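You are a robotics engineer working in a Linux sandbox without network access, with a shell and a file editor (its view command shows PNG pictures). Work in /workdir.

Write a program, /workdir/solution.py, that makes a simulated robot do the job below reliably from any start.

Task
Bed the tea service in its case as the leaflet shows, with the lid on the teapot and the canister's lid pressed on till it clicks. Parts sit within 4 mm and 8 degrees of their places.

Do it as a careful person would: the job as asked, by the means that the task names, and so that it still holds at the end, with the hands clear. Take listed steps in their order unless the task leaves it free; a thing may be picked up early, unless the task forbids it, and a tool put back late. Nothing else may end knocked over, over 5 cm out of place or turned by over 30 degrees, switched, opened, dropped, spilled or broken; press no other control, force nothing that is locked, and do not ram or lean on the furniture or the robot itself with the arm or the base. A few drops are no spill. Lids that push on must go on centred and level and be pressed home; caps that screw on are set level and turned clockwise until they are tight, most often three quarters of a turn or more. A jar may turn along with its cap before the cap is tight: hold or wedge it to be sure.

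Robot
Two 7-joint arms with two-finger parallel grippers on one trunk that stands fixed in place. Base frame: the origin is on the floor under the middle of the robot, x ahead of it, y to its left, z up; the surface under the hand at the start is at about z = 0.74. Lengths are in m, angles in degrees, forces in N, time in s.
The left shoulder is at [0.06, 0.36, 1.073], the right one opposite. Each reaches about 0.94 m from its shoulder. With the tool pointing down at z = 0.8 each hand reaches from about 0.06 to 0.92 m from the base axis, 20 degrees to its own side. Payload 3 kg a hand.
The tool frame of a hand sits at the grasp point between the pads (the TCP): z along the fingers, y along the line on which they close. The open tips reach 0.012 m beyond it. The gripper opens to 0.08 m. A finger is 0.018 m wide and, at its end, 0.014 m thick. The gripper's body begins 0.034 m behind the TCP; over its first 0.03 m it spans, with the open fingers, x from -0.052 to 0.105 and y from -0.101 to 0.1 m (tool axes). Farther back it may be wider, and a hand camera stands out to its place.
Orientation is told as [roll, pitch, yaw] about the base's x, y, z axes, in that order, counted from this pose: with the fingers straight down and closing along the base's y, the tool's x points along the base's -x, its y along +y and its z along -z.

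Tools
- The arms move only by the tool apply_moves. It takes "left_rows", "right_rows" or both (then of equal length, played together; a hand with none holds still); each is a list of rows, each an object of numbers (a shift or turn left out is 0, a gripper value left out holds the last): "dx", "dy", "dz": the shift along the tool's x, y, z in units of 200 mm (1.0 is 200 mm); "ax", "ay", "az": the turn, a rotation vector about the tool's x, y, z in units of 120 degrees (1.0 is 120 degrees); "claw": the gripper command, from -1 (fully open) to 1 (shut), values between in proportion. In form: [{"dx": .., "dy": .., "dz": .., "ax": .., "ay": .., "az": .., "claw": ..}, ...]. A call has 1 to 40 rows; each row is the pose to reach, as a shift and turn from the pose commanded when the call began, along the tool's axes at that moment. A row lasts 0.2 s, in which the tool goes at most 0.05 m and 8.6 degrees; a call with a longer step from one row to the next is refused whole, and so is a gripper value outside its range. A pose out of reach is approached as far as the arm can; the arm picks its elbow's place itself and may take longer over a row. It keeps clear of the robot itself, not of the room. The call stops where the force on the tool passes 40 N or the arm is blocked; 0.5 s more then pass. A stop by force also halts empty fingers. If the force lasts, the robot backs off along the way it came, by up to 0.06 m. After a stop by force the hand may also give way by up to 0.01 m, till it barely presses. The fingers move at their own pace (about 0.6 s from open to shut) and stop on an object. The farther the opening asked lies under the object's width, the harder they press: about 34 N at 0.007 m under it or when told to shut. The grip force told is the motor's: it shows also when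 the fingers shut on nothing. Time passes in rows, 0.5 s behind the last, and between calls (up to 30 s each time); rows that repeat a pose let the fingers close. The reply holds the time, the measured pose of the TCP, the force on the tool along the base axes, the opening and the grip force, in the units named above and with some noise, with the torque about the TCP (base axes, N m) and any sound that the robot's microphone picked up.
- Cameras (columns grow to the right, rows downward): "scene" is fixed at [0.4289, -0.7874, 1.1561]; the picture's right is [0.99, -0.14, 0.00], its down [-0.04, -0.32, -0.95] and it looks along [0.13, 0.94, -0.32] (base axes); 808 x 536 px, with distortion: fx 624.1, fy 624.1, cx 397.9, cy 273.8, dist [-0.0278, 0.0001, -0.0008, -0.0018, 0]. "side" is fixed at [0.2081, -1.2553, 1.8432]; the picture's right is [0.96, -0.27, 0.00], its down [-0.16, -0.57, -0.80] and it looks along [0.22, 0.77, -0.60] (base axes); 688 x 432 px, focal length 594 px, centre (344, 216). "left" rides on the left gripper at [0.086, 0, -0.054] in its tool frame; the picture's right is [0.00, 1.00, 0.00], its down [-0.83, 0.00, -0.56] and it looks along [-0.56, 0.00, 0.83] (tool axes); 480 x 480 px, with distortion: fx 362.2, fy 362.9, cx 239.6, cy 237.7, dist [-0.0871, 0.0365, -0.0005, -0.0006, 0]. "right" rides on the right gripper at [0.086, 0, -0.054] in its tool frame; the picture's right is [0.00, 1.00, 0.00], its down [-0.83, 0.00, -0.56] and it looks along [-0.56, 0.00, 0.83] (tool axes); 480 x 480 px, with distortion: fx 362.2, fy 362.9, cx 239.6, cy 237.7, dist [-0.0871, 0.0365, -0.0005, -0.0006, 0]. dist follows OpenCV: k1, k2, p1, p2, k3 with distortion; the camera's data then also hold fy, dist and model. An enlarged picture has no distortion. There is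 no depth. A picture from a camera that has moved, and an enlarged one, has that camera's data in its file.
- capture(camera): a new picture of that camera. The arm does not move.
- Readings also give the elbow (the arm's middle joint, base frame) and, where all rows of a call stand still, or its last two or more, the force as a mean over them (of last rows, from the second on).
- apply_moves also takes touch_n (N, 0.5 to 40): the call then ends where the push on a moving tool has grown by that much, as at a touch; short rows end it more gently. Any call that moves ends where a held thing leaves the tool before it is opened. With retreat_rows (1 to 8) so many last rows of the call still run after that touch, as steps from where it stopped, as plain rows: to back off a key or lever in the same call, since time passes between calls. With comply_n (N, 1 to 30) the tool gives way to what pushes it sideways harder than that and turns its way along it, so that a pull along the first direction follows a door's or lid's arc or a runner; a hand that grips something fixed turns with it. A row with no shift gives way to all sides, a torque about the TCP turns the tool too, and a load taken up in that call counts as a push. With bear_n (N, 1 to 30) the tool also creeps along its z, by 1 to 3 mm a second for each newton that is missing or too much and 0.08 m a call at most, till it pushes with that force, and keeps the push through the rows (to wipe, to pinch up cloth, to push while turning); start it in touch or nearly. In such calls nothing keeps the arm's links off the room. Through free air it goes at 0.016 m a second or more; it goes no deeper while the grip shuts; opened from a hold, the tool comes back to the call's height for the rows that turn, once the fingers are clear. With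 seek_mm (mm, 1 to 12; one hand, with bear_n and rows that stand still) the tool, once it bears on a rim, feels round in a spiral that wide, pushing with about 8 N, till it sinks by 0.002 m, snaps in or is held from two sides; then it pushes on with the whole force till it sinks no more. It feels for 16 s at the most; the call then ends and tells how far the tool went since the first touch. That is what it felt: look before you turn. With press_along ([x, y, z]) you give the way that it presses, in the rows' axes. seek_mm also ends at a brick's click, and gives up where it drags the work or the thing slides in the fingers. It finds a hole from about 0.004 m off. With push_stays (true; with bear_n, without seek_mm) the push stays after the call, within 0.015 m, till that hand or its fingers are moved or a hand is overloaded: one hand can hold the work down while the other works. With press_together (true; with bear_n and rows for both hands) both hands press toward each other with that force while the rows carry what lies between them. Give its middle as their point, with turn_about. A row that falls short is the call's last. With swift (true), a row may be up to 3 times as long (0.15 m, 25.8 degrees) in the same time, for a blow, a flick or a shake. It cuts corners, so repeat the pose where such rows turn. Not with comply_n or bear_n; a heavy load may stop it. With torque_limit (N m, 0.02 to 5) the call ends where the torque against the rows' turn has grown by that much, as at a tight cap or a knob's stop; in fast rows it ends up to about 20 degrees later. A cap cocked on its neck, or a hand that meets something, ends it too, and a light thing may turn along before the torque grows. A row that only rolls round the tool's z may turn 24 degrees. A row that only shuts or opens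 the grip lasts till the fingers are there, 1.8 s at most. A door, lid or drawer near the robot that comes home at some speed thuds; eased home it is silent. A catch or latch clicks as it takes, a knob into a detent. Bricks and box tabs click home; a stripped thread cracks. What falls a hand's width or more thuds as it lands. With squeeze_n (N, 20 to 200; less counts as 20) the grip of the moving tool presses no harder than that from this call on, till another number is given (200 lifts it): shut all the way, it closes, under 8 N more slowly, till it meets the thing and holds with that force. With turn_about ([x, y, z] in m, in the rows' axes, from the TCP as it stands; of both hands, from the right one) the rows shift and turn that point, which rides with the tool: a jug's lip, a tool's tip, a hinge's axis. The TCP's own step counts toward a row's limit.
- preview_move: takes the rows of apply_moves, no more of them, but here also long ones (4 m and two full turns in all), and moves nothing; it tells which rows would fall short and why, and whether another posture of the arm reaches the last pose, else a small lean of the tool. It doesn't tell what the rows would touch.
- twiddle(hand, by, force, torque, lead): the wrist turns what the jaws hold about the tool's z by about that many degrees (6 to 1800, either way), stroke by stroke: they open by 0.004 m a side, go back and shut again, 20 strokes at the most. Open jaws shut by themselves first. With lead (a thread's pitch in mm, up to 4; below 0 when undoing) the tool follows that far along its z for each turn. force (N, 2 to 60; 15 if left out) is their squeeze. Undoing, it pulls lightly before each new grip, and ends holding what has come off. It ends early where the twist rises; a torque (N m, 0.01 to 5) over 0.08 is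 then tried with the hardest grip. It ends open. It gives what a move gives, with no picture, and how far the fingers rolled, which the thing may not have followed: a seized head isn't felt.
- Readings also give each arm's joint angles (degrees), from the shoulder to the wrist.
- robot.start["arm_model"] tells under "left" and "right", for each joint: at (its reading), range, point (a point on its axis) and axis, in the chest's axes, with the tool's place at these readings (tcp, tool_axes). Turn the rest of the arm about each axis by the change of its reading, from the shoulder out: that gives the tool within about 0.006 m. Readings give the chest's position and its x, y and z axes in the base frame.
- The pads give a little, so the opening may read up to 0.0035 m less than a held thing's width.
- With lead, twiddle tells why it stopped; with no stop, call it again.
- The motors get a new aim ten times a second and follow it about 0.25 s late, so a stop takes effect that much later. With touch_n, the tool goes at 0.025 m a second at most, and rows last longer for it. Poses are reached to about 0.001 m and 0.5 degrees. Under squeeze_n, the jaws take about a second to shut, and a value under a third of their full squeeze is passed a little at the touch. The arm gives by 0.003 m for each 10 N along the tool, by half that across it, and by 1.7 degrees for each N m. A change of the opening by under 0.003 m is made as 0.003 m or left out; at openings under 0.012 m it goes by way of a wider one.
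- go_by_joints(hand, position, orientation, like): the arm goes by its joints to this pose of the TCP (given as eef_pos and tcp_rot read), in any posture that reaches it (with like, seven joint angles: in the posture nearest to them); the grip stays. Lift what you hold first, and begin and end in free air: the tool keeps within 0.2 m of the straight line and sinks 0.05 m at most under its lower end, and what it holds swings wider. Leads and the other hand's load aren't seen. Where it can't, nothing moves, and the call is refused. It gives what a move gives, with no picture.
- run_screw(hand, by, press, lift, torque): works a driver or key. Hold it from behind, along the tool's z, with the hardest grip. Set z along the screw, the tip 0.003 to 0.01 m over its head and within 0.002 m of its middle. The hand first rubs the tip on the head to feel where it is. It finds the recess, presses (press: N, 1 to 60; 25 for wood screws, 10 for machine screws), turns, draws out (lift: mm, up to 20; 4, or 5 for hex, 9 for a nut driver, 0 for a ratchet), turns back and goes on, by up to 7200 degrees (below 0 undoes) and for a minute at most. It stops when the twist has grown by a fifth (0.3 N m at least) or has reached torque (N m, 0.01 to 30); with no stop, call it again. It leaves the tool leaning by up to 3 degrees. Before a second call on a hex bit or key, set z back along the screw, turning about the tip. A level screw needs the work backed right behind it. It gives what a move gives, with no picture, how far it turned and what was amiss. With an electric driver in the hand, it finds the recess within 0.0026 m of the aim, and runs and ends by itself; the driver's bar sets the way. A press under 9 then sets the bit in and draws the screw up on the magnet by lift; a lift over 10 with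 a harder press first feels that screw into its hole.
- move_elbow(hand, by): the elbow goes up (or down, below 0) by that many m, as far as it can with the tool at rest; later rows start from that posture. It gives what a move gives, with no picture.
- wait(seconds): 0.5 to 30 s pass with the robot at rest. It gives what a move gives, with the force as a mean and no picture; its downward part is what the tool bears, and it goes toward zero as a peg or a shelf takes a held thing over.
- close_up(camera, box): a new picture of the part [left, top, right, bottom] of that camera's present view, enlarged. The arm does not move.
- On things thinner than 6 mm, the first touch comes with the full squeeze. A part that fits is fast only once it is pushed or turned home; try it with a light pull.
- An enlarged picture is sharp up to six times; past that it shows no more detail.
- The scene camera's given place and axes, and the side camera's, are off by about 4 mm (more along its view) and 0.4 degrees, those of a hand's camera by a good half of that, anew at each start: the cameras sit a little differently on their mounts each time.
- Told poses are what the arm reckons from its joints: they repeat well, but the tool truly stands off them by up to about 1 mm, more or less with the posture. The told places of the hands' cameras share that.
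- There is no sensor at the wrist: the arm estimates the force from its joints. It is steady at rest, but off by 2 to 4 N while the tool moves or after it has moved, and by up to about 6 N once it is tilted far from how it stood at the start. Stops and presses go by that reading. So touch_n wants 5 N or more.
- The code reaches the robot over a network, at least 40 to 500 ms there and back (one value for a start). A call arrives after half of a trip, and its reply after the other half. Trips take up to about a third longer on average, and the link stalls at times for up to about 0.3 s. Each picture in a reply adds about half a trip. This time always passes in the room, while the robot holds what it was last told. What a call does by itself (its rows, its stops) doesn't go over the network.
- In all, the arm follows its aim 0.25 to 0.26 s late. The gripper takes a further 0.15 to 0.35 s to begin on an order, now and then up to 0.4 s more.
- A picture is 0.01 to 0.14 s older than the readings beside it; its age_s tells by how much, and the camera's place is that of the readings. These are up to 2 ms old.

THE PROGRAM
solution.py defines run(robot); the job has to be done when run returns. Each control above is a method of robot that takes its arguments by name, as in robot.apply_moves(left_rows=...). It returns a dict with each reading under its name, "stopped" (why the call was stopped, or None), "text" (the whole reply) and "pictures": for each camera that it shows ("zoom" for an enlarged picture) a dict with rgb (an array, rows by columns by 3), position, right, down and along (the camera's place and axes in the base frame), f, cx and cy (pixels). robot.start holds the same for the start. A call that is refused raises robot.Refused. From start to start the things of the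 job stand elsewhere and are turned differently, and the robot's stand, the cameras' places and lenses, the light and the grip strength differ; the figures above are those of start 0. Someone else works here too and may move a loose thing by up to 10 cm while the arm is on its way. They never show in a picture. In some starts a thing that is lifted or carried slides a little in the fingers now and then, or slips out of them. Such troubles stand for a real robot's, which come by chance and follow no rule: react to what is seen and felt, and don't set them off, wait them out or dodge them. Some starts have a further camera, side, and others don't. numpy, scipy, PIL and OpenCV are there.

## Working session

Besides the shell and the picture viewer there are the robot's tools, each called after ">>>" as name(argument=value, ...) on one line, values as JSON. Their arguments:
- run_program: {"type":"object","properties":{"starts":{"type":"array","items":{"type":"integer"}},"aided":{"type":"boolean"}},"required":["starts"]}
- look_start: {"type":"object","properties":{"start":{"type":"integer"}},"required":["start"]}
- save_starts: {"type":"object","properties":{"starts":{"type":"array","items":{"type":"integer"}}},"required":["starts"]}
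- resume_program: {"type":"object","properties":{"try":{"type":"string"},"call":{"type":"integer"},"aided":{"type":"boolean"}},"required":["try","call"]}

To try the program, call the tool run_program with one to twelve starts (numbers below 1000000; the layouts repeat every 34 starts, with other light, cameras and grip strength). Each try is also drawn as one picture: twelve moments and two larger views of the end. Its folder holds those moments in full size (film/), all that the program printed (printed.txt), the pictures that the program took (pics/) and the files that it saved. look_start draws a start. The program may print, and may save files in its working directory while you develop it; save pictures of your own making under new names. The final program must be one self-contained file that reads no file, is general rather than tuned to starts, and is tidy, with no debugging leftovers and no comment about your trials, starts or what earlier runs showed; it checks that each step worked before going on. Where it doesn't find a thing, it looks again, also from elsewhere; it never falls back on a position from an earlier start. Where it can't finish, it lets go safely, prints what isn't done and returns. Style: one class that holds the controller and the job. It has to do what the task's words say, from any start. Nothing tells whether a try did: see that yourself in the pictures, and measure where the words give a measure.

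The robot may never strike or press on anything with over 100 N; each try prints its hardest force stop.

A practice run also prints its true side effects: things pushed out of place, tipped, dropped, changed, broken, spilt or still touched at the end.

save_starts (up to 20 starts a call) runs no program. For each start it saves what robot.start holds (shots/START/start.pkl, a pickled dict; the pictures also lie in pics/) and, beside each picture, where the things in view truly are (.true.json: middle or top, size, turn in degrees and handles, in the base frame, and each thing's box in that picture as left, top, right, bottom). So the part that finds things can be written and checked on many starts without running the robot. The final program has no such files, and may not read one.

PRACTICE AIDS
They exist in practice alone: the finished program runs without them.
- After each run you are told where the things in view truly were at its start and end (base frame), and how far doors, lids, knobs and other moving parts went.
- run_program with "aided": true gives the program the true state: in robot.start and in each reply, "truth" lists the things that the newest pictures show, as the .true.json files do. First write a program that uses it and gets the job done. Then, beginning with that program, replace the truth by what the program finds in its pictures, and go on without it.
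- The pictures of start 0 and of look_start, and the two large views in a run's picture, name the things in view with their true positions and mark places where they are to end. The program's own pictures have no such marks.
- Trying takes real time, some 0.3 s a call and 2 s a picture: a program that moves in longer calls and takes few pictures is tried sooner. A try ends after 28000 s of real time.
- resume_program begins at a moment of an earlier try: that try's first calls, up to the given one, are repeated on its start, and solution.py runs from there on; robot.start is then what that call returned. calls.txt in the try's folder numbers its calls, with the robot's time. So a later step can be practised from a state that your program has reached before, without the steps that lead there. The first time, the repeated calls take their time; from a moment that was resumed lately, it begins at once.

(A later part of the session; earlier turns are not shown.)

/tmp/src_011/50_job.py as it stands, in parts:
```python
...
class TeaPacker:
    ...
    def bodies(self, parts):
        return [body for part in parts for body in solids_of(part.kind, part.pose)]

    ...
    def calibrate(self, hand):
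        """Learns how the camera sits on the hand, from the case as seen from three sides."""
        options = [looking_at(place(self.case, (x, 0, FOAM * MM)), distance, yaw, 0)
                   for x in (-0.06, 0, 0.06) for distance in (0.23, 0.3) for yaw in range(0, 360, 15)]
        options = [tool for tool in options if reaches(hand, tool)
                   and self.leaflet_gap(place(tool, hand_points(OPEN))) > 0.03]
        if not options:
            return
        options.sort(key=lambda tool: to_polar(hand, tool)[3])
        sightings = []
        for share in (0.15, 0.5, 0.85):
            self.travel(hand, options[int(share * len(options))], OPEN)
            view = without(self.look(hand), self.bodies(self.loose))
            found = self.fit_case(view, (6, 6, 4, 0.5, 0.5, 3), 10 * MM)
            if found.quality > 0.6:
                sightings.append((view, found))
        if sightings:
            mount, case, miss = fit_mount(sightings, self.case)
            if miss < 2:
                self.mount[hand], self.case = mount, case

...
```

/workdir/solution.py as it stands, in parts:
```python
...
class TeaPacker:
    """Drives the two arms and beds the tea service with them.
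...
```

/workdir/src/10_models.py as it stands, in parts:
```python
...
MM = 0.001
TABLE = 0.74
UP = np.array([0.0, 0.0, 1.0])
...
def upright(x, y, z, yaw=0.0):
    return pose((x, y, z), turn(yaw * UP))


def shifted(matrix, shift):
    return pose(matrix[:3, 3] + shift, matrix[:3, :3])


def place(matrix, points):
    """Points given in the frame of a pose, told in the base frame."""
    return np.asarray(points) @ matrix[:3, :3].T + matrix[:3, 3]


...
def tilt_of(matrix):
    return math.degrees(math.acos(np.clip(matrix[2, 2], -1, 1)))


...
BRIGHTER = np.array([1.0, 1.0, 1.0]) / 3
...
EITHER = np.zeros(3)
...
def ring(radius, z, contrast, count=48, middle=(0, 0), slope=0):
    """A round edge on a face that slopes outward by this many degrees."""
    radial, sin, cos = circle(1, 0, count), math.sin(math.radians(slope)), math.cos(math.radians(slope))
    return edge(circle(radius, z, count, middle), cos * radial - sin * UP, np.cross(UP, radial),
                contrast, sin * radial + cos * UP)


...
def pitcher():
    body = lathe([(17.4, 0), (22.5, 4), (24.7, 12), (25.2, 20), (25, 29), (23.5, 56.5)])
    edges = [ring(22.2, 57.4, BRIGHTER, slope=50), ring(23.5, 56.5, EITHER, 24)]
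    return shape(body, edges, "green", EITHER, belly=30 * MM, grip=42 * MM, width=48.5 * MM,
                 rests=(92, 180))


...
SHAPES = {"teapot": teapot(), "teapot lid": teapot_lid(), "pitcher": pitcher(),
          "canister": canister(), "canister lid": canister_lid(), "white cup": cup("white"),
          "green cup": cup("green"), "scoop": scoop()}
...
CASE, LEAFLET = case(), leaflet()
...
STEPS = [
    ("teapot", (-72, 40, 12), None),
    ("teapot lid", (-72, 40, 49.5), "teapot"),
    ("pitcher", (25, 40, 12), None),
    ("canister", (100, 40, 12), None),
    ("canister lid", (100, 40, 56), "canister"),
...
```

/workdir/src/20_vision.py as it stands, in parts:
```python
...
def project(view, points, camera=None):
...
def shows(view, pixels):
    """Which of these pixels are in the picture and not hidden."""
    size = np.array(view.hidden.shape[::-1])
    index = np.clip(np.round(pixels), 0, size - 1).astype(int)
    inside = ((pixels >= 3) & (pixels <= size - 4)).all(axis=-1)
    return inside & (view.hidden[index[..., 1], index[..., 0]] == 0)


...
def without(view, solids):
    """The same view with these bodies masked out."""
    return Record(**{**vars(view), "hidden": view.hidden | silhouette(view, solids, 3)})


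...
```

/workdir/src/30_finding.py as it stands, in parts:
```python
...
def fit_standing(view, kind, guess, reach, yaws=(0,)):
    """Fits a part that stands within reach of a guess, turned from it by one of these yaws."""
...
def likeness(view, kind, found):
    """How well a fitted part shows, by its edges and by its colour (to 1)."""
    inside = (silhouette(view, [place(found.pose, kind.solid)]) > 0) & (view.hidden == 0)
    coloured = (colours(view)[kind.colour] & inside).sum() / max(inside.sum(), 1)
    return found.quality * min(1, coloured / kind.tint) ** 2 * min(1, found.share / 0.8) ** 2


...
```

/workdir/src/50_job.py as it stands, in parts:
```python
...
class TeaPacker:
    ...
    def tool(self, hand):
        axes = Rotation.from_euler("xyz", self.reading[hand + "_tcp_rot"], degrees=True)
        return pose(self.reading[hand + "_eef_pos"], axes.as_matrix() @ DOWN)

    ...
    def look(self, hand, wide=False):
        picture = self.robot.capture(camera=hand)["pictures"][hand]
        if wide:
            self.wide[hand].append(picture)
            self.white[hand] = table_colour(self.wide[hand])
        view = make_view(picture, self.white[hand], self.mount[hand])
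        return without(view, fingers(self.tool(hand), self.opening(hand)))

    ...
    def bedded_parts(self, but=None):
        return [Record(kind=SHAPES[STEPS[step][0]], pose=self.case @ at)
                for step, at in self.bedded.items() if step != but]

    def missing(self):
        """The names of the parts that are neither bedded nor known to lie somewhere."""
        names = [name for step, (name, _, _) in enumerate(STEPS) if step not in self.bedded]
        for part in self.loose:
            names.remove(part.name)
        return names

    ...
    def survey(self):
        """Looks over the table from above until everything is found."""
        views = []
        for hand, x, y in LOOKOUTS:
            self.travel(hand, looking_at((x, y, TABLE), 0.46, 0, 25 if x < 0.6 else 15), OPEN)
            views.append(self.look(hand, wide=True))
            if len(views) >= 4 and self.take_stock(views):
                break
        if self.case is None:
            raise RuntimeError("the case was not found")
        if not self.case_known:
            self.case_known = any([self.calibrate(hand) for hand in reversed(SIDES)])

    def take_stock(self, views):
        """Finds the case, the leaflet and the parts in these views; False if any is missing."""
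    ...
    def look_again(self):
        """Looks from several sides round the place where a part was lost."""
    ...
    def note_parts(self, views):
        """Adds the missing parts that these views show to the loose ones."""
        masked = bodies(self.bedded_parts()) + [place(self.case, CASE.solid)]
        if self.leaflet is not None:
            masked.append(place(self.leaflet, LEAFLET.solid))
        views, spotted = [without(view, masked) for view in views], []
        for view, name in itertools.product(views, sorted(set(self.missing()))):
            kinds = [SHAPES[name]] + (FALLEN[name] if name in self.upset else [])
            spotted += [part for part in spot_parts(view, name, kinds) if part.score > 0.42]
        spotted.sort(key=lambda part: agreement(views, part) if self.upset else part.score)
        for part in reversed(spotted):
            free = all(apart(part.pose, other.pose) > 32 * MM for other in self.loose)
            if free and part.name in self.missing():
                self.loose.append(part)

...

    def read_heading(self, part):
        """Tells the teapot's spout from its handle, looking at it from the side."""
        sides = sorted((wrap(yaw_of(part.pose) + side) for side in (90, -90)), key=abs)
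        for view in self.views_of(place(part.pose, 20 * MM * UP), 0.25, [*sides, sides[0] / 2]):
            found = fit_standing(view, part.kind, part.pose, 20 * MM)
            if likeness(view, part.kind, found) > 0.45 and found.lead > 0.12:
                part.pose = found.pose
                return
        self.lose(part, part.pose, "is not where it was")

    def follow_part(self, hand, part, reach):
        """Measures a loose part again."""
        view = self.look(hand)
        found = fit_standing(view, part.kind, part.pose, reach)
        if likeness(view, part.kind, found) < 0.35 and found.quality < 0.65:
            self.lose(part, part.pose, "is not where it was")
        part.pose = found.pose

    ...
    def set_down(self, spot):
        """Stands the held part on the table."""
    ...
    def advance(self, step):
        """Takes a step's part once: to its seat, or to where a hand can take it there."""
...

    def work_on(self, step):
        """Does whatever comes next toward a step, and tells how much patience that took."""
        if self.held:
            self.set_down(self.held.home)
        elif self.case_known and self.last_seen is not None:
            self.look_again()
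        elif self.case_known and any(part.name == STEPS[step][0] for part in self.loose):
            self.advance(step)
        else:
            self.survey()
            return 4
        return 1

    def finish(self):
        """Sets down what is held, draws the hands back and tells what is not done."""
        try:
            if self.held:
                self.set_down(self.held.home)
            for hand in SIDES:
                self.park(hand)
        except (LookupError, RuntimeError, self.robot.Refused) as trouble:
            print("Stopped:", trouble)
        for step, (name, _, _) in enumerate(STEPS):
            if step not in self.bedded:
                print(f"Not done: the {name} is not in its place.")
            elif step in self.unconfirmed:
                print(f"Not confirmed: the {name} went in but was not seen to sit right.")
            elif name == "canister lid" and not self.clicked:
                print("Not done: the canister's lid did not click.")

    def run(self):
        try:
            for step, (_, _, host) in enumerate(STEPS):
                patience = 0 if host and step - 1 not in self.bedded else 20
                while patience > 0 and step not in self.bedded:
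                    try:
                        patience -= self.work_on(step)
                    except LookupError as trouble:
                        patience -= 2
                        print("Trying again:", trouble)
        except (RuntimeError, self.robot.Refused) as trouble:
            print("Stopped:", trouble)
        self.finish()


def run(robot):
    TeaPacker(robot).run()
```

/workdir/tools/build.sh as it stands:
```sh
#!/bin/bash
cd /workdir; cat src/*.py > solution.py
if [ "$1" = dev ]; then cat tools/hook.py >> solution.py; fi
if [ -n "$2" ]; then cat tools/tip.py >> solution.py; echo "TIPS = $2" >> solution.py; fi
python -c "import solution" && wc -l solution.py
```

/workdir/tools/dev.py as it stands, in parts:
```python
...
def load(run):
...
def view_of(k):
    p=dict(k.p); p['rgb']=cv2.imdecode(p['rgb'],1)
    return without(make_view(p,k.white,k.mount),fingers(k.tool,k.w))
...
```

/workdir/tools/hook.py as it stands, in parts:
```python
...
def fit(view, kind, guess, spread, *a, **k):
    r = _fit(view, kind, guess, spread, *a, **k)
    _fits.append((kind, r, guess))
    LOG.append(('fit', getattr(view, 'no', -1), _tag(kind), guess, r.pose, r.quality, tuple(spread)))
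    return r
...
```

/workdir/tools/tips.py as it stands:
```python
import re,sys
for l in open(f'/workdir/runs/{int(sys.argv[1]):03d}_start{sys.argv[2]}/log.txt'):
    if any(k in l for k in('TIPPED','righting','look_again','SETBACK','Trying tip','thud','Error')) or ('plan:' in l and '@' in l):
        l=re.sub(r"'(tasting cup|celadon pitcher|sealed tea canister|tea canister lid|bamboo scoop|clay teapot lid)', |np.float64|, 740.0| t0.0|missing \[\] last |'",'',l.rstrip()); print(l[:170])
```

View /workdir/view/m.png

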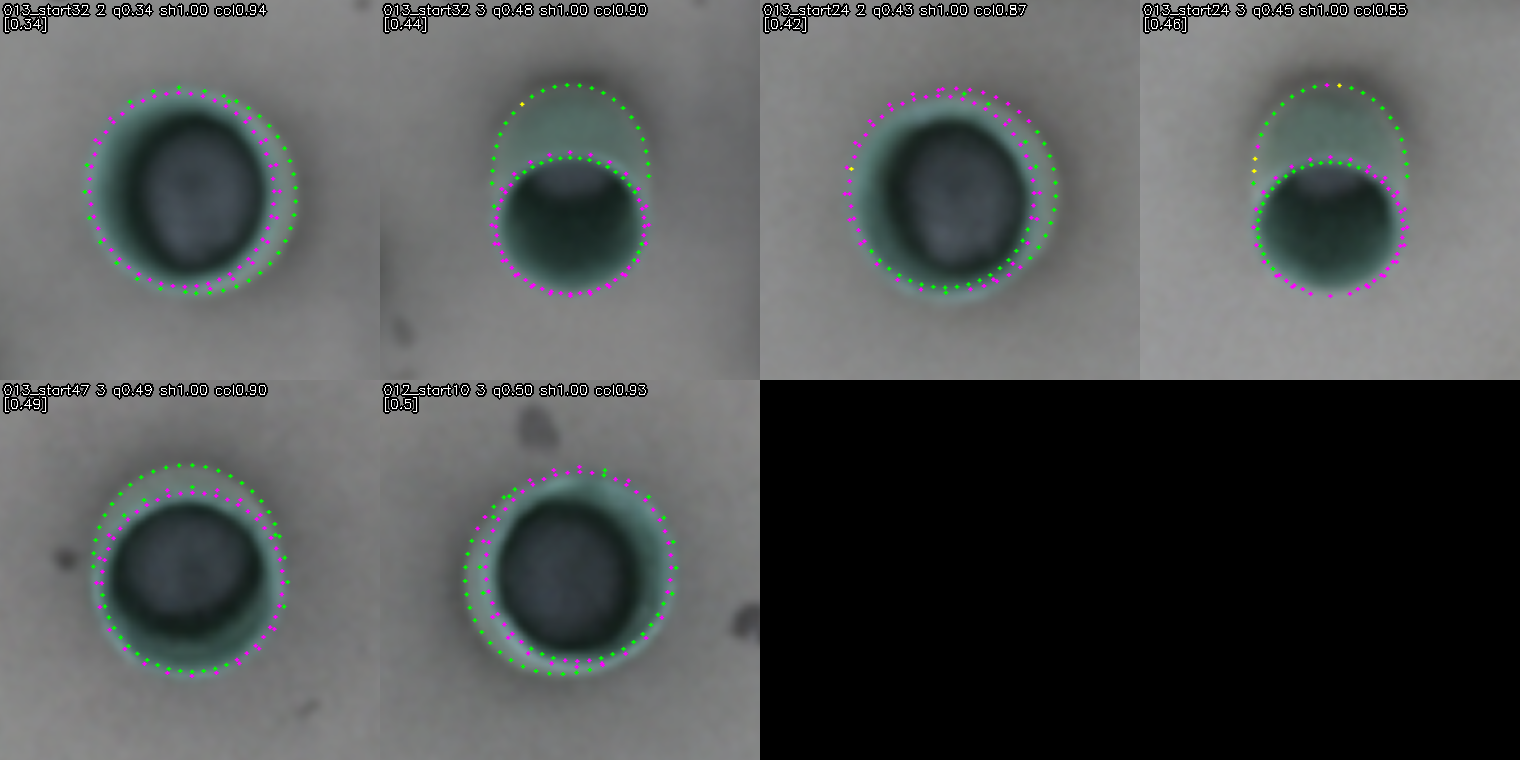

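```bash
cd /workdir/tools; cat > t_pit2.py <<'E'
from dev import *
from multiprocessing import Pool
base=SHAPES['pitcher']
def var(r,z,slope=50,ro=23.5,zo=56.5): return Record(**{**vars(base),'edges':np.vstack([ring(r,z,BRIGHTER,slope=slope),ring(ro,zo,EITHER,24)])})
VAR={'now':base,'a':var(21.3,56.5),'b':var(20.8,56),'c':var(20.4,55.6),'d':var(20.8,56,50,23.3,56),'e':var(20.8,56,70)}
def job(d):
    cv2.setNumThreads(0); L,K=load(d); out=[]
    for n,l in K.items():
        F=[f for f in l.fits if f.name=='pitcher']; t=[t for t in l.truth if t['name']=='celadon pitcher']
        if not t or t[0]['tilt']>3: continue
        v=view_of(l); c=np.array(t[0]['centre'])
        if n<4:
            key='wide'; g0=upright(*c[:2],TABLE)
            if not shows(v,project(v,place(g0,base.solid))).all(): continue
        else:
            if not F: continue
            f=F[-1]; key='held' if f.spread=='held' else 'stand' if f.spread[0]==5 else 'bed'
            if key=='stand' and l.ctx!='follow_part' or np.linalg.norm(place(f.guess,28*MM*UP)-c)>.005: continue
        for name,k in VAR.items():
            if key=='held': g=fit(v,k,f.guess,(2,2,1.2,.5,1,2),1.5*MM,l.tool[:3,:3])
            elif key=='stand': g=fit_standing(v,k,f.guess,8*MM)
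            elif key=='wide': g=fit_standing(v,k,g0,22*MM)
            elif key=='bed': g=fit(v,Record(**{**vars(k),'sunk':18*MM}),f.guess,f.spread,3*MM)
            e=(place(g.pose,28*MM*UP)-c)*1000
            out.append((key,name,g.quality,*(l.tool[:3,:3].T@e),tilt_of(g.pose)))
    return out
if __name__=='__main__':
    D=sorted(d for r in ('011','012','013') for d in glob.glob(f'/workdir/runs/{r}_*') if glob.glob(d+'/log.pkl'))
    with Pool() as p: R=sum(p.map(job,D,1),[])
    for key in('wide','stand','held','bed'):
        for name in VAR:
            r=np.array([x[2:] for x in R if x[:2]==(key,name)])
            if len(r): print(key,name,len(r),'q',np.percentile(r[:,0],[0,5,50]).round(2),'mean',r[:,1:].mean(0).round(2),'sd',r[:,1:].std(0).round(2))
E
export OMP_NUM_THREADS=1 OPENBLAS_NUM_THREADS=1; time python t_pit2.py
```

```text
wide now 50 q [0.34 0.44 0.61] mean [ 1.04 -0.6   0.37  0.  ] sd [1.57 2.29 0.59 0.  ]
wide a 50 q [0.55 0.6  0.71] mean [ 0.68 -0.76  0.24  0.  ] sd [1.53 2.32 0.55 0.  ]
wide b 50 q [0.62 0.65 0.74] mean [ 0.62 -0.8   0.22  0.  ] sd [1.53 2.31 0.54 0.  ]
wide c 50 q [0.59 0.63 0.7 ] mean [ 0.68 -0.75  0.25  0.  ] sd [1.52 2.32 0.54 0.  ]
wide d 50 q [0.62 0.65 0.74] mean [ 0.65 -0.79  0.23  0.  ] sd [1.53 2.32 0.54 0.  ]
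wide e 50 q [0.57 0.6  0.72] mean [ 0.73 -0.75  0.26  0.  ] sd [1.52 2.31 0.55 0.  ]
stand now 84 q [0.55 0.58 0.77] mean [0.31 0.02 0.01 0.  ] sd [0.6  0.6  0.05 0.  ]
stand a 84 q [0.63 0.65 0.79] mean [ 0.12 -0.04  0.02  0.  ] sd [0.6  0.62 0.06 0.  ]
stand b 84 q [0.7  0.73 0.82] mean [ 0.13 -0.    0.02  0.  ] sd [0.58 0.6  0.05 0.  ]
stand c 84 q [0.71 0.75 0.84] mean [0.18 0.01 0.02 0.  ] sd [0.58 0.6  0.05 0.  ]
stand d 84 q [0.69 0.77 0.84] mean [-0.06  0.    0.01  0.  ] sd [0.62 0.59 0.04 0.  ]
stand e 84 q [0.71 0.78 0.85] mean [ 0.13 -0.01  0.02  0.  ] sd [0.58 0.6  0.05 0.  ]
held now 120 q [0.36 0.7  0.81] mean [-0.47  0.    0.31  0.25] sd [0.64 0.58 0.36 0.12]
held a 120 q [0.44 0.67 0.83] mean [-0.51 -0.    0.25  0.25] sd [0.65 0.59 0.37 0.14]
held b 120 q [0.41 0.69 0.82] mean [-0.5   0.01  0.21  0.27] sd [0.64 0.58 0.37 0.17]
held c 120 q [0.61 0.65 0.79] mean [-0.46  0.    0.19  0.26] sd [0.65 0.56 0.37 0.17]
held d 120 q [0.31 0.7  0.84] mean [-0.29  0.02 -0.1   0.28] sd [0.67 0.58 0.4  0.13]
held e 120 q [0.42 0.7  0.82] mean [-0.5   0.    0.21  0.27] sd [0.64 0.59 0.37 0.17]
bed now 36 q [0.68 0.73 0.8 ] mean [-0.09  0.03  0.41  0.52] sd [0.54 0.55 0.16 0.23]
bed a 36 q [0.73 0.73 0.8 ] mean [-0.14  0.02  0.4   0.26] sd [0.55 0.57 0.15 0.14]
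bed b 36 q [0.82 0.84 0.89] mean [-0.1   0.04  0.41  0.16] sd [0.53 0.55 0.17 0.08]
bed c 36 q [0.81 0.82 0.88] mean [-0.01  0.01  0.34  0.19] sd [0.53 0.57 0.16 0.09]
bed d 36 q [0.81 0.82 0.87] mean [-0.14  0.07 -0.14  0.49] sd [0.52 0.55 0.18 0.14]
bed e 36 q [0.88 0.88 0.94] mean [-0.11  0.02  0.4   0.16] sd [0.54 0.56 0.16 0.08]
real	0m23.864s
user	0m44.261s
sys	0m1.108s
```

```bash
cd /workdir; python - <<'E'
p='src/10_models.py'; s=open(p).read()
s=s.replace("edges = [ring(22.2, 57.4, BRIGHTER, slope=50), ring(23.5, 56.5, EITHER, 24)]","edges = [ring(20.8, 56, BRIGHTER, slope=60), ring(23.4, 56.1, EITHER, 24)]").replace("(25, 29), (23.5, 56.5)])","(25, 29), (23.4, 56.1)])")
open(p,'w').write(s)
E
cat >> tools/tip.py <<'E'
_advance = TeaPacker.advance
_done = set()
def _odd_advance(self, step):
    if step in FAKE and step not in _done:
        _done.add(step); self.case = shifted(self.case, (*FAKE[step], 0)) @ upright(0, 0, 0, 10); print('Trying fake case shift', step)
    _advance(self, step)
TeaPacker.advance = _odd_advance
FAKE = {}
E
tools/build.sh dev "[[('teapot',1),('teapot lid',1),('teapot',1)],[('teapot',1),('teapot lid',1),('teapot',1)]]"; echo "FAKE = {2: (0.05, 0.04), 7: (-0.02, 0.01)}" >> solution.py; python -c "import solution"
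```

```text
1595 solution.py
```

>>> run_program(starts=[0,31,32,25], aided=true)

```text
start 0: the program ran to its end; ended at 177 s after 63 calls; force stops 0; side effects: none; picture: runs/017_start0/film.png
truly, at the start (base frame, m): tea service case middle [0.458, 0.08, 0.756], turned 73.0 degrees; clay teapot middle [0.419, 0.336, 0.762], turned -88.0 degrees; clay teapot lid middle [0.471, -0.158, 0.751], turned -59.0 degrees; celadon pitcher middle [0.735, -0.142, 0.768], turned 77.0 degrees; tasting cup middle [0.828, 0.361, 0.758], turned 142.0 degrees; tasting cup middle [0.628, 0.18, 0.758], turned 79.0 degrees; tasting cup middle [0.685, -0.223, 0.758], turned -157.0 degrees; tasting cup middle [0.657, 0.352, 0.758], turned -123.0 degrees; sealed tea canister middle [0.704, 0.156, 0.766], turned 38.0 degrees; bamboo scoop middle [0.576, -0.148, 0.748], turned -31.0 degrees; tea canister lid middle [0.636, 0.436, 0.746], turned -113.0 degrees
truly, at the end (base frame, m): tea service case middle [0.458, 0.08, 0.756], turned 73.0 degrees; clay teapot middle [0.463, 0.477, 0.769], turned -180.0 degrees; clay teapot lid middle [0.418, -0.18, 0.753], turned -10.0 degrees; celadon pitcher middle [0.735, -0.142, 0.768], turned 77.0 degrees; tasting cup middle [0.828, 0.361, 0.758], turned 142.0 degrees; tasting cup middle [0.628, 0.18, 0.758], turned 79.0 degrees; tasting cup middle [0.685, -0.223, 0.758], turned -157.0 degrees; tasting cup middle [0.663, 0.35, 0.758], turned -122.0 degrees; sealed tea canister middle [0.704, 0.156, 0.766], turned 38.0 degrees; bamboo scoop middle [0.576, -0.148, 0.748], turned -31.0 degrees; tea canister lid middle [0.636, 0.436, 0.746], turned -113.0 degrees

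start 31: the program ran to its end; ended at 143 s after 49 calls; force stops 0; side effects: none; picture: runs/017_start31/film.png
truly, at the start (base frame, m): tea service case middle [0.462, 0.053, 0.756], turned -9.0 degrees; clay teapot middle [0.511, 0.285, 0.762], turned 23.0 degrees; clay teapot lid middle [0.461, -0.126, 0.751], turned -13.0 degrees; celadon pitcher middle [0.596, -0.41, 0.768], turned 61.0 degrees; tasting cup middle [0.699, 0.131, 0.758], turned -10.0 degrees; tasting cup middle [0.384, -0.299, 0.758], turned 145.0 degrees; tasting cup middle [0.656, -0.259, 0.758], turned -96.0 degrees; tasting cup middle [0.743, 0.31, 0.758], turned -70.0 degrees; sealed tea canister middle [0.88, -0.252, 0.766], turned -39.0 degrees; bamboo scoop middle [0.72, -0.061, 0.748], turned 5.0 degrees; tea canister lid middle [0.794, 0.163, 0.746], turned -115.0 degrees
truly, at the end (base frame, m): tea service case middle [0.462, 0.053, 0.756], turned -9.0 degrees; clay teapot middle [0.455, -0.151, 0.762], turned -130.0 degrees; clay teapot lid middle [0.431, -0.106, 0.751], turned 9.0 degrees; celadon pitcher middle [0.596, -0.41, 0.768], turned 61.0 degrees; tasting cup middle [0.699, 0.131, 0.758], turned -10.0 degrees; tasting cup middle [0.384, -0.299, 0.758], turned 145.0 degrees; tasting cup middle [0.656, -0.259, 0.758], turned -96.0 degrees; tasting cup middle [0.743, 0.31, 0.758], turned -70.0 degrees; sealed tea canister middle [0.88, -0.252, 0.766], turned -39.0 degrees; bamboo scoop middle [0.72, -0.061, 0.748], turned 5.0 degrees; tea canister lid middle [0.794, 0.163, 0.746], turned -115.0 degrees
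ValueError: min() iterable argument is empty

start 32: the program ran to its end; ended at 648 s after 364 calls; force stops 0; side effects: none; picture: runs/017_start32/film.png
truly, at the start (base frame, m): tea service case middle [0.652, 0.024, 0.756], turned -93.0 degrees; clay teapot middle [0.749, 0.398, 0.762], turned 73.0 degrees; clay teapot lid middle [0.51, -0.187, 0.751], turned -52.0 degrees; celadon pitcher middle [0.642, -0.201, 0.768], turned 31.0 degrees; tasting cup middle [0.644, 0.288, 0.758], turned -165.0 degrees; tasting cup middle [0.417, 0.003, 0.758], turned -7.0 degrees; tasting cup middle [0.692, -0.291, 0.758], turned 122.0 degrees; tasting cup middle [0.418, 0.201, 0.758], turned -148.0 degrees; sealed tea canister middle [0.468, 0.097, 0.766], turned -98.0 degrees; bamboo scoop middle [0.418, -0.289, 0.748], turned -31.0 degrees; tea canister lid middle [0.854, 0.251, 0.746], turned 124.0 degrees
truly, at the end (base frame, m): tea service case middle [0.653, 0.023, 0.756], turned -93.0 degrees; clay teapot middle [0.696, 0.094, 0.774], turned -92.0 degrees; clay teapot lid middle [0.696, 0.093, 0.8], turned -97.0 degrees; celadon pitcher middle [0.692, -0.004, 0.78], turned 25.0 degrees; tasting cup middle [0.605, -0.032, 0.77], turned -168.0 degrees; tasting cup middle [0.608, 0.023, 0.77], turned 4.0 degrees; tasting cup middle [0.61, 0.078, 0.77], turned 134.0 degrees; tasting cup middle [0.613, 0.133, 0.77], turned -121.0 degrees; sealed tea canister middle [0.687, -0.079, 0.778], turned -116.0 degrees; bamboo scoop middle [0.607, -0.086, 0.771], turned -92.0 degrees; tea canister lid middle [0.687, -0.079, 0.803], turned -131.0 degrees
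Trying fake case shift 2
Trying again: the case is not where it was
Trying fake case shift 7
Trying again: the case is not where it was

start 25: the program ran to its end; ended at 1756 s after 510 calls; force stops 0; side effects: none; picture: runs/017_start25/film.png
truly, at the start (base frame, m): tea service case middle [0.447, 0.111, 0.756], turned -82.0 degrees; clay teapot middle [0.575, 0.416, 0.762], turned -49.0 degrees; clay teapot lid middle [0.691, -0.028, 0.751], turned 134.0 degrees; celadon pitcher middle [0.616, -0.115, 0.768], turned -29.0 degrees; tasting cup middle [0.434, 0.363, 0.758], turned 130.0 degrees; tasting cup middle [0.675, -0.291, 0.758], turned -117.0 degrees; tasting cup middle [0.517, -0.116, 0.758], turned -24.0 degrees; tasting cup middle [0.74, 0.215, 0.758], turned 99.0 degrees; sealed tea canister middle [0.37, -0.09, 0.766], turned -85.0 degrees; bamboo scoop middle [0.711, 0.119, 0.748], turned 140.0 degrees; tea canister lid middle [0.757, 0.455, 0.746], turned -137.0 degrees
truly, at the end (base frame, m): tea service case middle [0.447, 0.109, 0.756], turned -82.0 degrees; clay teapot middle [0.591, 0.443, 0.762], turned -97.0 degrees; clay teapot lid middle [0.592, 0.388, 0.753], turned 109.0 degrees; celadon pitcher middle [0.49, 0.09, 0.78], turned -95.0 degrees; tasting cup middle [0.388, 0.21, 0.77], turned 123.0 degrees; tasting cup middle [0.396, 0.155, 0.77], turned -60.0 degrees; tasting cup middle [0.404, 0.099, 0.77], turned 15.0 degrees; tasting cup middle [0.411, 0.047, 0.77], turned 113.0 degrees; sealed tea canister middle [0.502, 0.015, 0.778], turned -67.0 degrees; bamboo scoop middle [0.424, -0.008, 0.771], turned -82.0 degrees; tea canister lid middle [0.502, 0.015, 0.803], turned 173.0 degrees
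Trying again: the teapot is not where it was
Trying again: the teapot is not where it was
Trying again: the teapot is not where it was
Trying again: the teapot is not where it was
Trying again: the teapot is not where it was
Trying again: the teapot is not where it was
Trying fake case shift 2
Trying again: the pitcher is not where it was
Trying again: the pitcher slipped out of the fingers
Trying again: the case is not where it was
Trying fake case shift 7
Trying again: the case is not where it was
Not done: the teapot is not in its place.
Not done: the teapot lid is not in its place.
```

```bash
cd /workdir; for s in 0 31 32 25; do echo "--- $s"; python tools/tips.py 17 $s | cut -c1-200 | head -24; done; tail -12 runs/017_start0/log.txt | cut -c1-200; tail -8 runs/017_start31/log.txt | cut -c1-200
```

```text
--- 0
81 righting_spot: [392.3, 364.0, 816.2] y-15.5 t119.8 tool [0.36, -0.0, 0.798, 45.0, 0.0, 90.0] want 90
118 look_again: #15 (teapot@67, 0.74, [462.8, 474.2] y-91.7,  ERR[-0.1, -0.4, 0.6] tt90 dy88)
TIPPED teapot [(clay teapot, [0.463, 0.477, 0.769], 90)]
147 righting_spot: [401.2, -226.9, 811.8] y-17.6 t120.0 tool [0.39, 22.62, 0.798, -25.0, 0.0, 90.0] want 90
177 look_again: #21 (teapot lid@132, 0.54, [417.6, -176.8] y97.1,  ERR[-0.4, 3.3, 2.7] tt132 dy107)
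TIPPED teapot lid [([0.418, -0.18, 0.753], 132)]
--- 31
105 righting_spot: [520.8, -233.0, 814.7] y41.9 t119.6 tool [0.503, 17.354, 0.798, -5.0, 0.0, 90.0] want 90
143 look_again: #17 (teapot@67, 0.51, [453.2, -159.0] y-145.5,  ERR[0.2, -6.6, 7.6] tt0 dy-16)
TIPPED teapot [(clay teapot, [0.455, -0.151, 0.762], 0)]
ValueError: min() iterable argument is empty
--- 32
70 righting_spot: [489.0, 282.2, 815.4] y-132.3 t120.0 tool [0.454, -7.595, 0.798, 85.0, 0.0, 90.0] want 90
89 look_again: #13 (teapot, 0.92, [497.3, 195.3] y94.3,  ERR[-1.7, 0.3, -0.5] tt0 dy-1)
TIPPED teapot [(clay teapot, [0.499, 0.195, 0.762], 0)]
108 righting_spot: [366.0, -146.3, 812.7] y-22.2 t119.9 tool [0.391, 32.471, 0.798, -85.0, -0.0, 90.0] want 90
118 play: right ok=True miss[0.5, 0.6, -0.1] F[2.4, 1.4, -0.6] w0.0307 {} heard: thud hardest press of base, trunk or arm so far: 45 N stops so far: 1
122 look_again: #17 (teapot lid, 0.89, [349.5, -141.5] y0.0,  ERR[-0.5, -0.5, 0.5] tt0)
TIPPED teapot lid [([0.35, -0.141, 0.751], 0)]
140 righting_spot: [484.7, 286.9, 815.8] y-155.3 t120.1 tool [0.454, -7.595, 0.798, 85.0, -0.0, 90.0] want 90
166 look_again: #21 (teapot, 0.89, [580.2, 219.6] y21.3,  ERR[-0.8, -0.4, -0.5] tt0 dy-1)
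TIPPED teapot [(clay teapot, [0.581, 0.22, 0.762], 0)]
244 #38 SETBACK case q0.13 sh0.40 d[-0.8, 1.4, 0.1] ERR[55.4, 27.0, 0.6] tt0 dy10 | None
505 #87 SETBACK case q0.12 sh0.18 d[-0.6, -0.1, -0.0] ERR[-9.8, 13.0, 0.5] tt0 dy10 | None
--- 25
81 righting_spot: [550.9, 410.3, 815.4] y-51.6 t120.0 tool [0.511, 3.366, 0.798, 5.0, 0.0, 90.0] want 90
100 look_again: #13 (teapot, 0.87, [522.9, 299.7] y-161.9,  ERR[-0.1, -0.3, -0.5] tt0 dy0)
TIPPED teapot [(clay teapot, [0.523, 0.3, 0.762], 0)]
116 righting_spot: [552.9, 402.5, 811.1] y166.8 t120.2 tool [0.514, 6.71, 0.798, 85.0, -0.0, 90.0] want 90
149 look_again: #19 (teapot lid@132, 0.85, [590.5, 441.6] y45.5,  ERR[1.6, 2.7, 3.7] tt131 dy80)
TIPPED teapot lid [([0.589, 0.439, 0.752], 131)]
171 righting_spot: [455.7, 468.5, 817.5] y31.5 t119.8 tool [0.437, 15.945, 0.798, 45.0, -0.0, 90.0] want 90
217 look_again: #25 missing [teapot] last (teapot lid@132, 0.85, [590.5, 441.6] y45.5,  ERR[-1.4, 53.7, 2.7] tt132 dy-64)
TIPPED teapot [(clay teapot, [0.591, 0.443, 0.762], 0)]
471 #38 SETBACK teapot q0.91 sh1.00 d[-0.9, 0.3, 0.0] ERR[0.6, -0.9, -0.5] tt0 dy0 | None
493 look_again: #41 missing [teapot lid] last (teapot, 0.64, [591.0, 442.6] y-96.8,  ERR[-0.0, -0.4, -0.5] tt0 dy0)
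524 #44 SETBACK teapot q0.90 sh1.00 d[-1.1, -0.4, 0.0] ERR[0.2, -0.8, -0.5] tt0 dy-0 | None
546 look_again: #47 missing [teapot lid] last (teapot, 0.84, [591.2, 441.8] y-96.9,  ERR[0.2, -1.2, -0.5] tt0 dy0)
577 #50 SETBACK teapot q0.90 sh1.00 d[-1.0, -0.7, 0.0] ERR[0.5, -0.7, -0.5] tt0 dy0 | None
599 look_again: #53 missing [teapot lid] last (teapot, 0.77, [591.4, 442.8] y-96.7,  ERR[0.4, -0.2, -0.5] tt0 dy0)
629 #56 SETBACK teapot q0.88 sh1.00 d[-0.1, -0.5, 0.0] ERR[0.3, -0.8, -0.5] tt0 dy-0 | None
650 look_again: #59 missing [teapot lid] last (teapot, 0.66, [590.9, 442.6] y-96.8,  ERR[-0.1, -0.4, -0.5] tt0 dy0)
680 #62 SETBACK teapot q0.89 sh1.00 d[-0.8, -0.4, 0.0] ERR[0.5, -0.8, -0.5] tt0 dy-0 | None
703 look_again: #65 missing [teapot lid] last (teapot, 0.66, [590.8, 442.7] y-96.6,  ERR[-0.2, -0.3, -0.5] tt0 dy0)
733 #68 SETBACK teapot q0.89 sh1.00 d[-0.6, -0.2, 0.0] ERR[0.5, -0.5, -0.5] tt0 dy0 | None
755 look_again: #71 missing [teapot lid] last (teapot, 0.67, [590.8, 442.9] y-97.1,  ERR[-0.2, -0.1, -0.5] tt0 dy-0)
782 #73 SETBACK pitcher q0.17 sh0.81 d[-0.9, -0.4, 0.0] ERR[39.6, 23.9, 0.0] tt0 | None
801 look_again: #76 missing [teapot lid] last (pitcher, 0.78, [568.5, -139.4] y-0.0,  ERR[0.5, 0.6, 0.0] tt0)
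828 #78 SETBACK pitcher q0.79 sh0.83 d[-1.0, 0.1, 0.0] ERR[1.8, 0.9, 0.0] tt0 | stopped in row 4 (left hand): the held thing left the tool; the commanded pose is now the 
177 look_again: #21 missing [] last ('teapot lid@132', 0.54, '[417.6, -176.8, 740.0] y97.1 t0.0', ' ERR[-0.4, 3.3, 2.7] tt132 dy107')
TIPPED teapot lid [('clay teapot lid', [0.418, -0.18, 0.753], 132)]
Traceback (most recent call last):
  File "solution.py", line 1541, in run
    try: job.run()
         ~~~~~~~^^
  File "solution.py", line 1580, in _tip_run
    try: _tip(self, name, times)
         ~~~~^^^^^^^^^^^^^^^^^^^
  File "solution.py", line 1553, in _tip
    part = next(p for p in self.loose if p.name == name and not p.kind.tilt)
StopIteration
    try: job.run()
         ~~~~~~~^^
  File "solution.py", line 1580, in _tip_run
    try: _tip(self, name, times)
         ~~~~^^^^^^^^^^^^^^^^^^^
  File "solution.py", line 1566, in _tip
    o = min(options, key=rank)
ValueError: min() iterable argument is empty
```

```bash
cd /workdir; python - <<'E'
p='src/50_job.py'; s=open(p).read()
s=s.replace('''            if len(views) >= 4 and self.take_stock(views):
                break
        if self.case is None:
            raise RuntimeError("the case was not found")
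''','''            if len(views) >= 4 and self.take_stock(views):
                break
        if self.case is None:
            raise RuntimeError("the case was not found")
        self.upset.update(self.missing())
        self.note_parts(views)
''')
s=s.replace('''        """Adds the missing parts that these views show to the loose ones."""
        masked = bodies(self.bedded_parts()) + [place(self.case, CASE.solid)]
''','''        """Adds the missing parts that these views show to the loose ones."""
        masked = bodies(self.bedded_parts() + self.loose) + [place(self.case, CASE.solid)]
''')
s=s.replace('''            found = fit_standing(view, part.kind, part.pose, 20 * MM)
            if likeness(view, part.kind, found) > 0.45 and found.lead > 0.12:
''','''            view = self.single_out(part, view)
            found = fit_standing(view, part.kind, part.pose, 20 * MM)
            if likeness(view, part.kind, found) > 0.45 and found.lead > 0.12:
''')
s=s.replace('''        view = self.look(hand)
        found = fit_standing(view, part.kind, part.pose, reach)
''','''        view = self.single_out(part, self.look(hand))
        found = fit_standing(view, part.kind, part.pose, reach)
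''')
s=s.replace('''    def read_heading(self, part):''','''    def single_out(self, part, view):
        """The view without the other loose parts that have this one's colour."""
        return without(view, bodies(other for other in self.loose if other is not part
                                    and other.kind.colour == part.kind.colour))

    def read_heading(self, part):''')
old=s[s.index("    def work_on("):s.index("    def finish(")]
new='''    def work_on(self, step):
        """Does whatever comes next toward a step, from the state that things are in."""
        if self.held:
            self.set_down(self.held.home)
        elif self.case_known and self.last_seen is not None:
            self.look_again()
        elif self.case_known and any(part.name == STEPS[step][0] for part in self.loose):
            self.advance(step)
        else:
            self.survey()

    def complete(self, step):
        """Keeps at a step till it is done; what fails again and again is seen to afresh."""
        setbacks = 0
        self.surveys = 0
        for _ in range(20):
            if step in self.bedded or self.surveys > 3:
                return
            try:
                self.work_on(step)
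            except LookupError as trouble:
                print("Trying again:", trouble)
                setbacks += 1
                self.case_known &= setbacks % 3 > 0

'''
s=s.replace(old,new)
old=s[s.index("    def run(self):"):s.index("def run(robot):")]
new='''    def run(self):
        try:
            for step, (_, _, host) in enumerate(STEPS):
                if not host or step - 1 in self.bedded:
                    self.complete(step)
        except (RuntimeError, self.robot.Refused) as trouble:
            print("Stopped:", trouble)
        self.finish()


'''
s=s.replace(old,new)
open(p,'w').write(s)
E
sed -n '/def survey/,/def note_parts/p' src/50_job.py
```

```text
    def survey(self):
        """Looks over the table from above until everything is found."""
        views = []
        for hand, x, y in LOOKOUTS:
            self.travel(hand, looking_at((x, y, TABLE), 0.46, 0, 25 if x < 0.6 else 15), OPEN)
            views.append(self.look(hand, wide=True))
            if len(views) >= 4 and self.take_stock(views):
                break
        if self.case is None:
            raise RuntimeError("the case was not found")
        self.upset.update(self.missing())
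        self.note_parts(views)
        if not self.case_known:
            self.case_known = any([self.calibrate(hand) for hand in reversed(SIDES)])

    def take_stock(self, views):
        """Finds the case, the leaflet and the parts in these views; False if any is missing."""
        if not self.case_known:
            score, case = search(views, CASE, range(0, 360, 3))
            if score < 0.45:
                return False
            self.case = case
        bare = [without(view, [place(self.case, CASE.solid)] + bodies(self.bedded_parts()))
                for view in views]
        score, leaflet = search(bare, LEAFLET, range(-135, -44, 3))
        if score > 0.25:
            self.leaflet = leaflet
        self.loose = []
        self.note_parts(views)
        return not self.missing()

    def look_again(self):
        """Looks from several sides round the place where a part was lost."""
        point, self.last_seen = self.last_seen, None
        bearing = to_polar(self.active, pose(point))[1]
        known, views = self.loose, []
        for view in self.views_of(point, 0.36, bearing + np.array([0, -70, 70])):
            self.loose = list(known)
            views.append(view)
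            self.note_parts(views)
            if not self.missing() and all(part.score > 0.7 and not part.kind.tilt
                                          for part in self.loose[len(known):]):
                return

    def note_parts(self, views):
```

```bash
cd /workdir; python - <<'E'
p='src/50_job.py'; s=open(p).read()
s=s.replace('''        """Looks over the table from above until everything is found."""
        views = []
''','''        """Looks over the table from above until everything is found."""
        views, self.last_seen = [], None
        self.surveys += 1
''')
s=s.replace('''        setbacks = 0
        self.surveys = 0
''','''        setbacks = self.surveys = 0
''')
s=s.replace('''        self.loose = []
        self.bedded = {}
''','''        self.surveys = 0
        self.loose = []
        self.bedded = {}
''')
open(p,'w').write(s)
p='tools/tip.py'; s=open(p).read()
s=s.replace("    part = next(p for p in self.loose if p.name == name and not p.kind.tilt)\n","    part = next((p for p in self.loose if p.name == name and not p.kind.tilt), None)\n    if part is None: return\n")
s=s.replace("        o = min(options, key=rank)\n","        if not options:\n            part.kind = kind; return\n        o = min(options, key=rank)\n")
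open(p,'w').write(s)
E
tools/build.sh dev "[[('teapot',1),('teapot lid',1),('teapot',1)],[('teapot',1),('teapot lid',1),('teapot',1)]]"
```

```text
1614 solution.py
```

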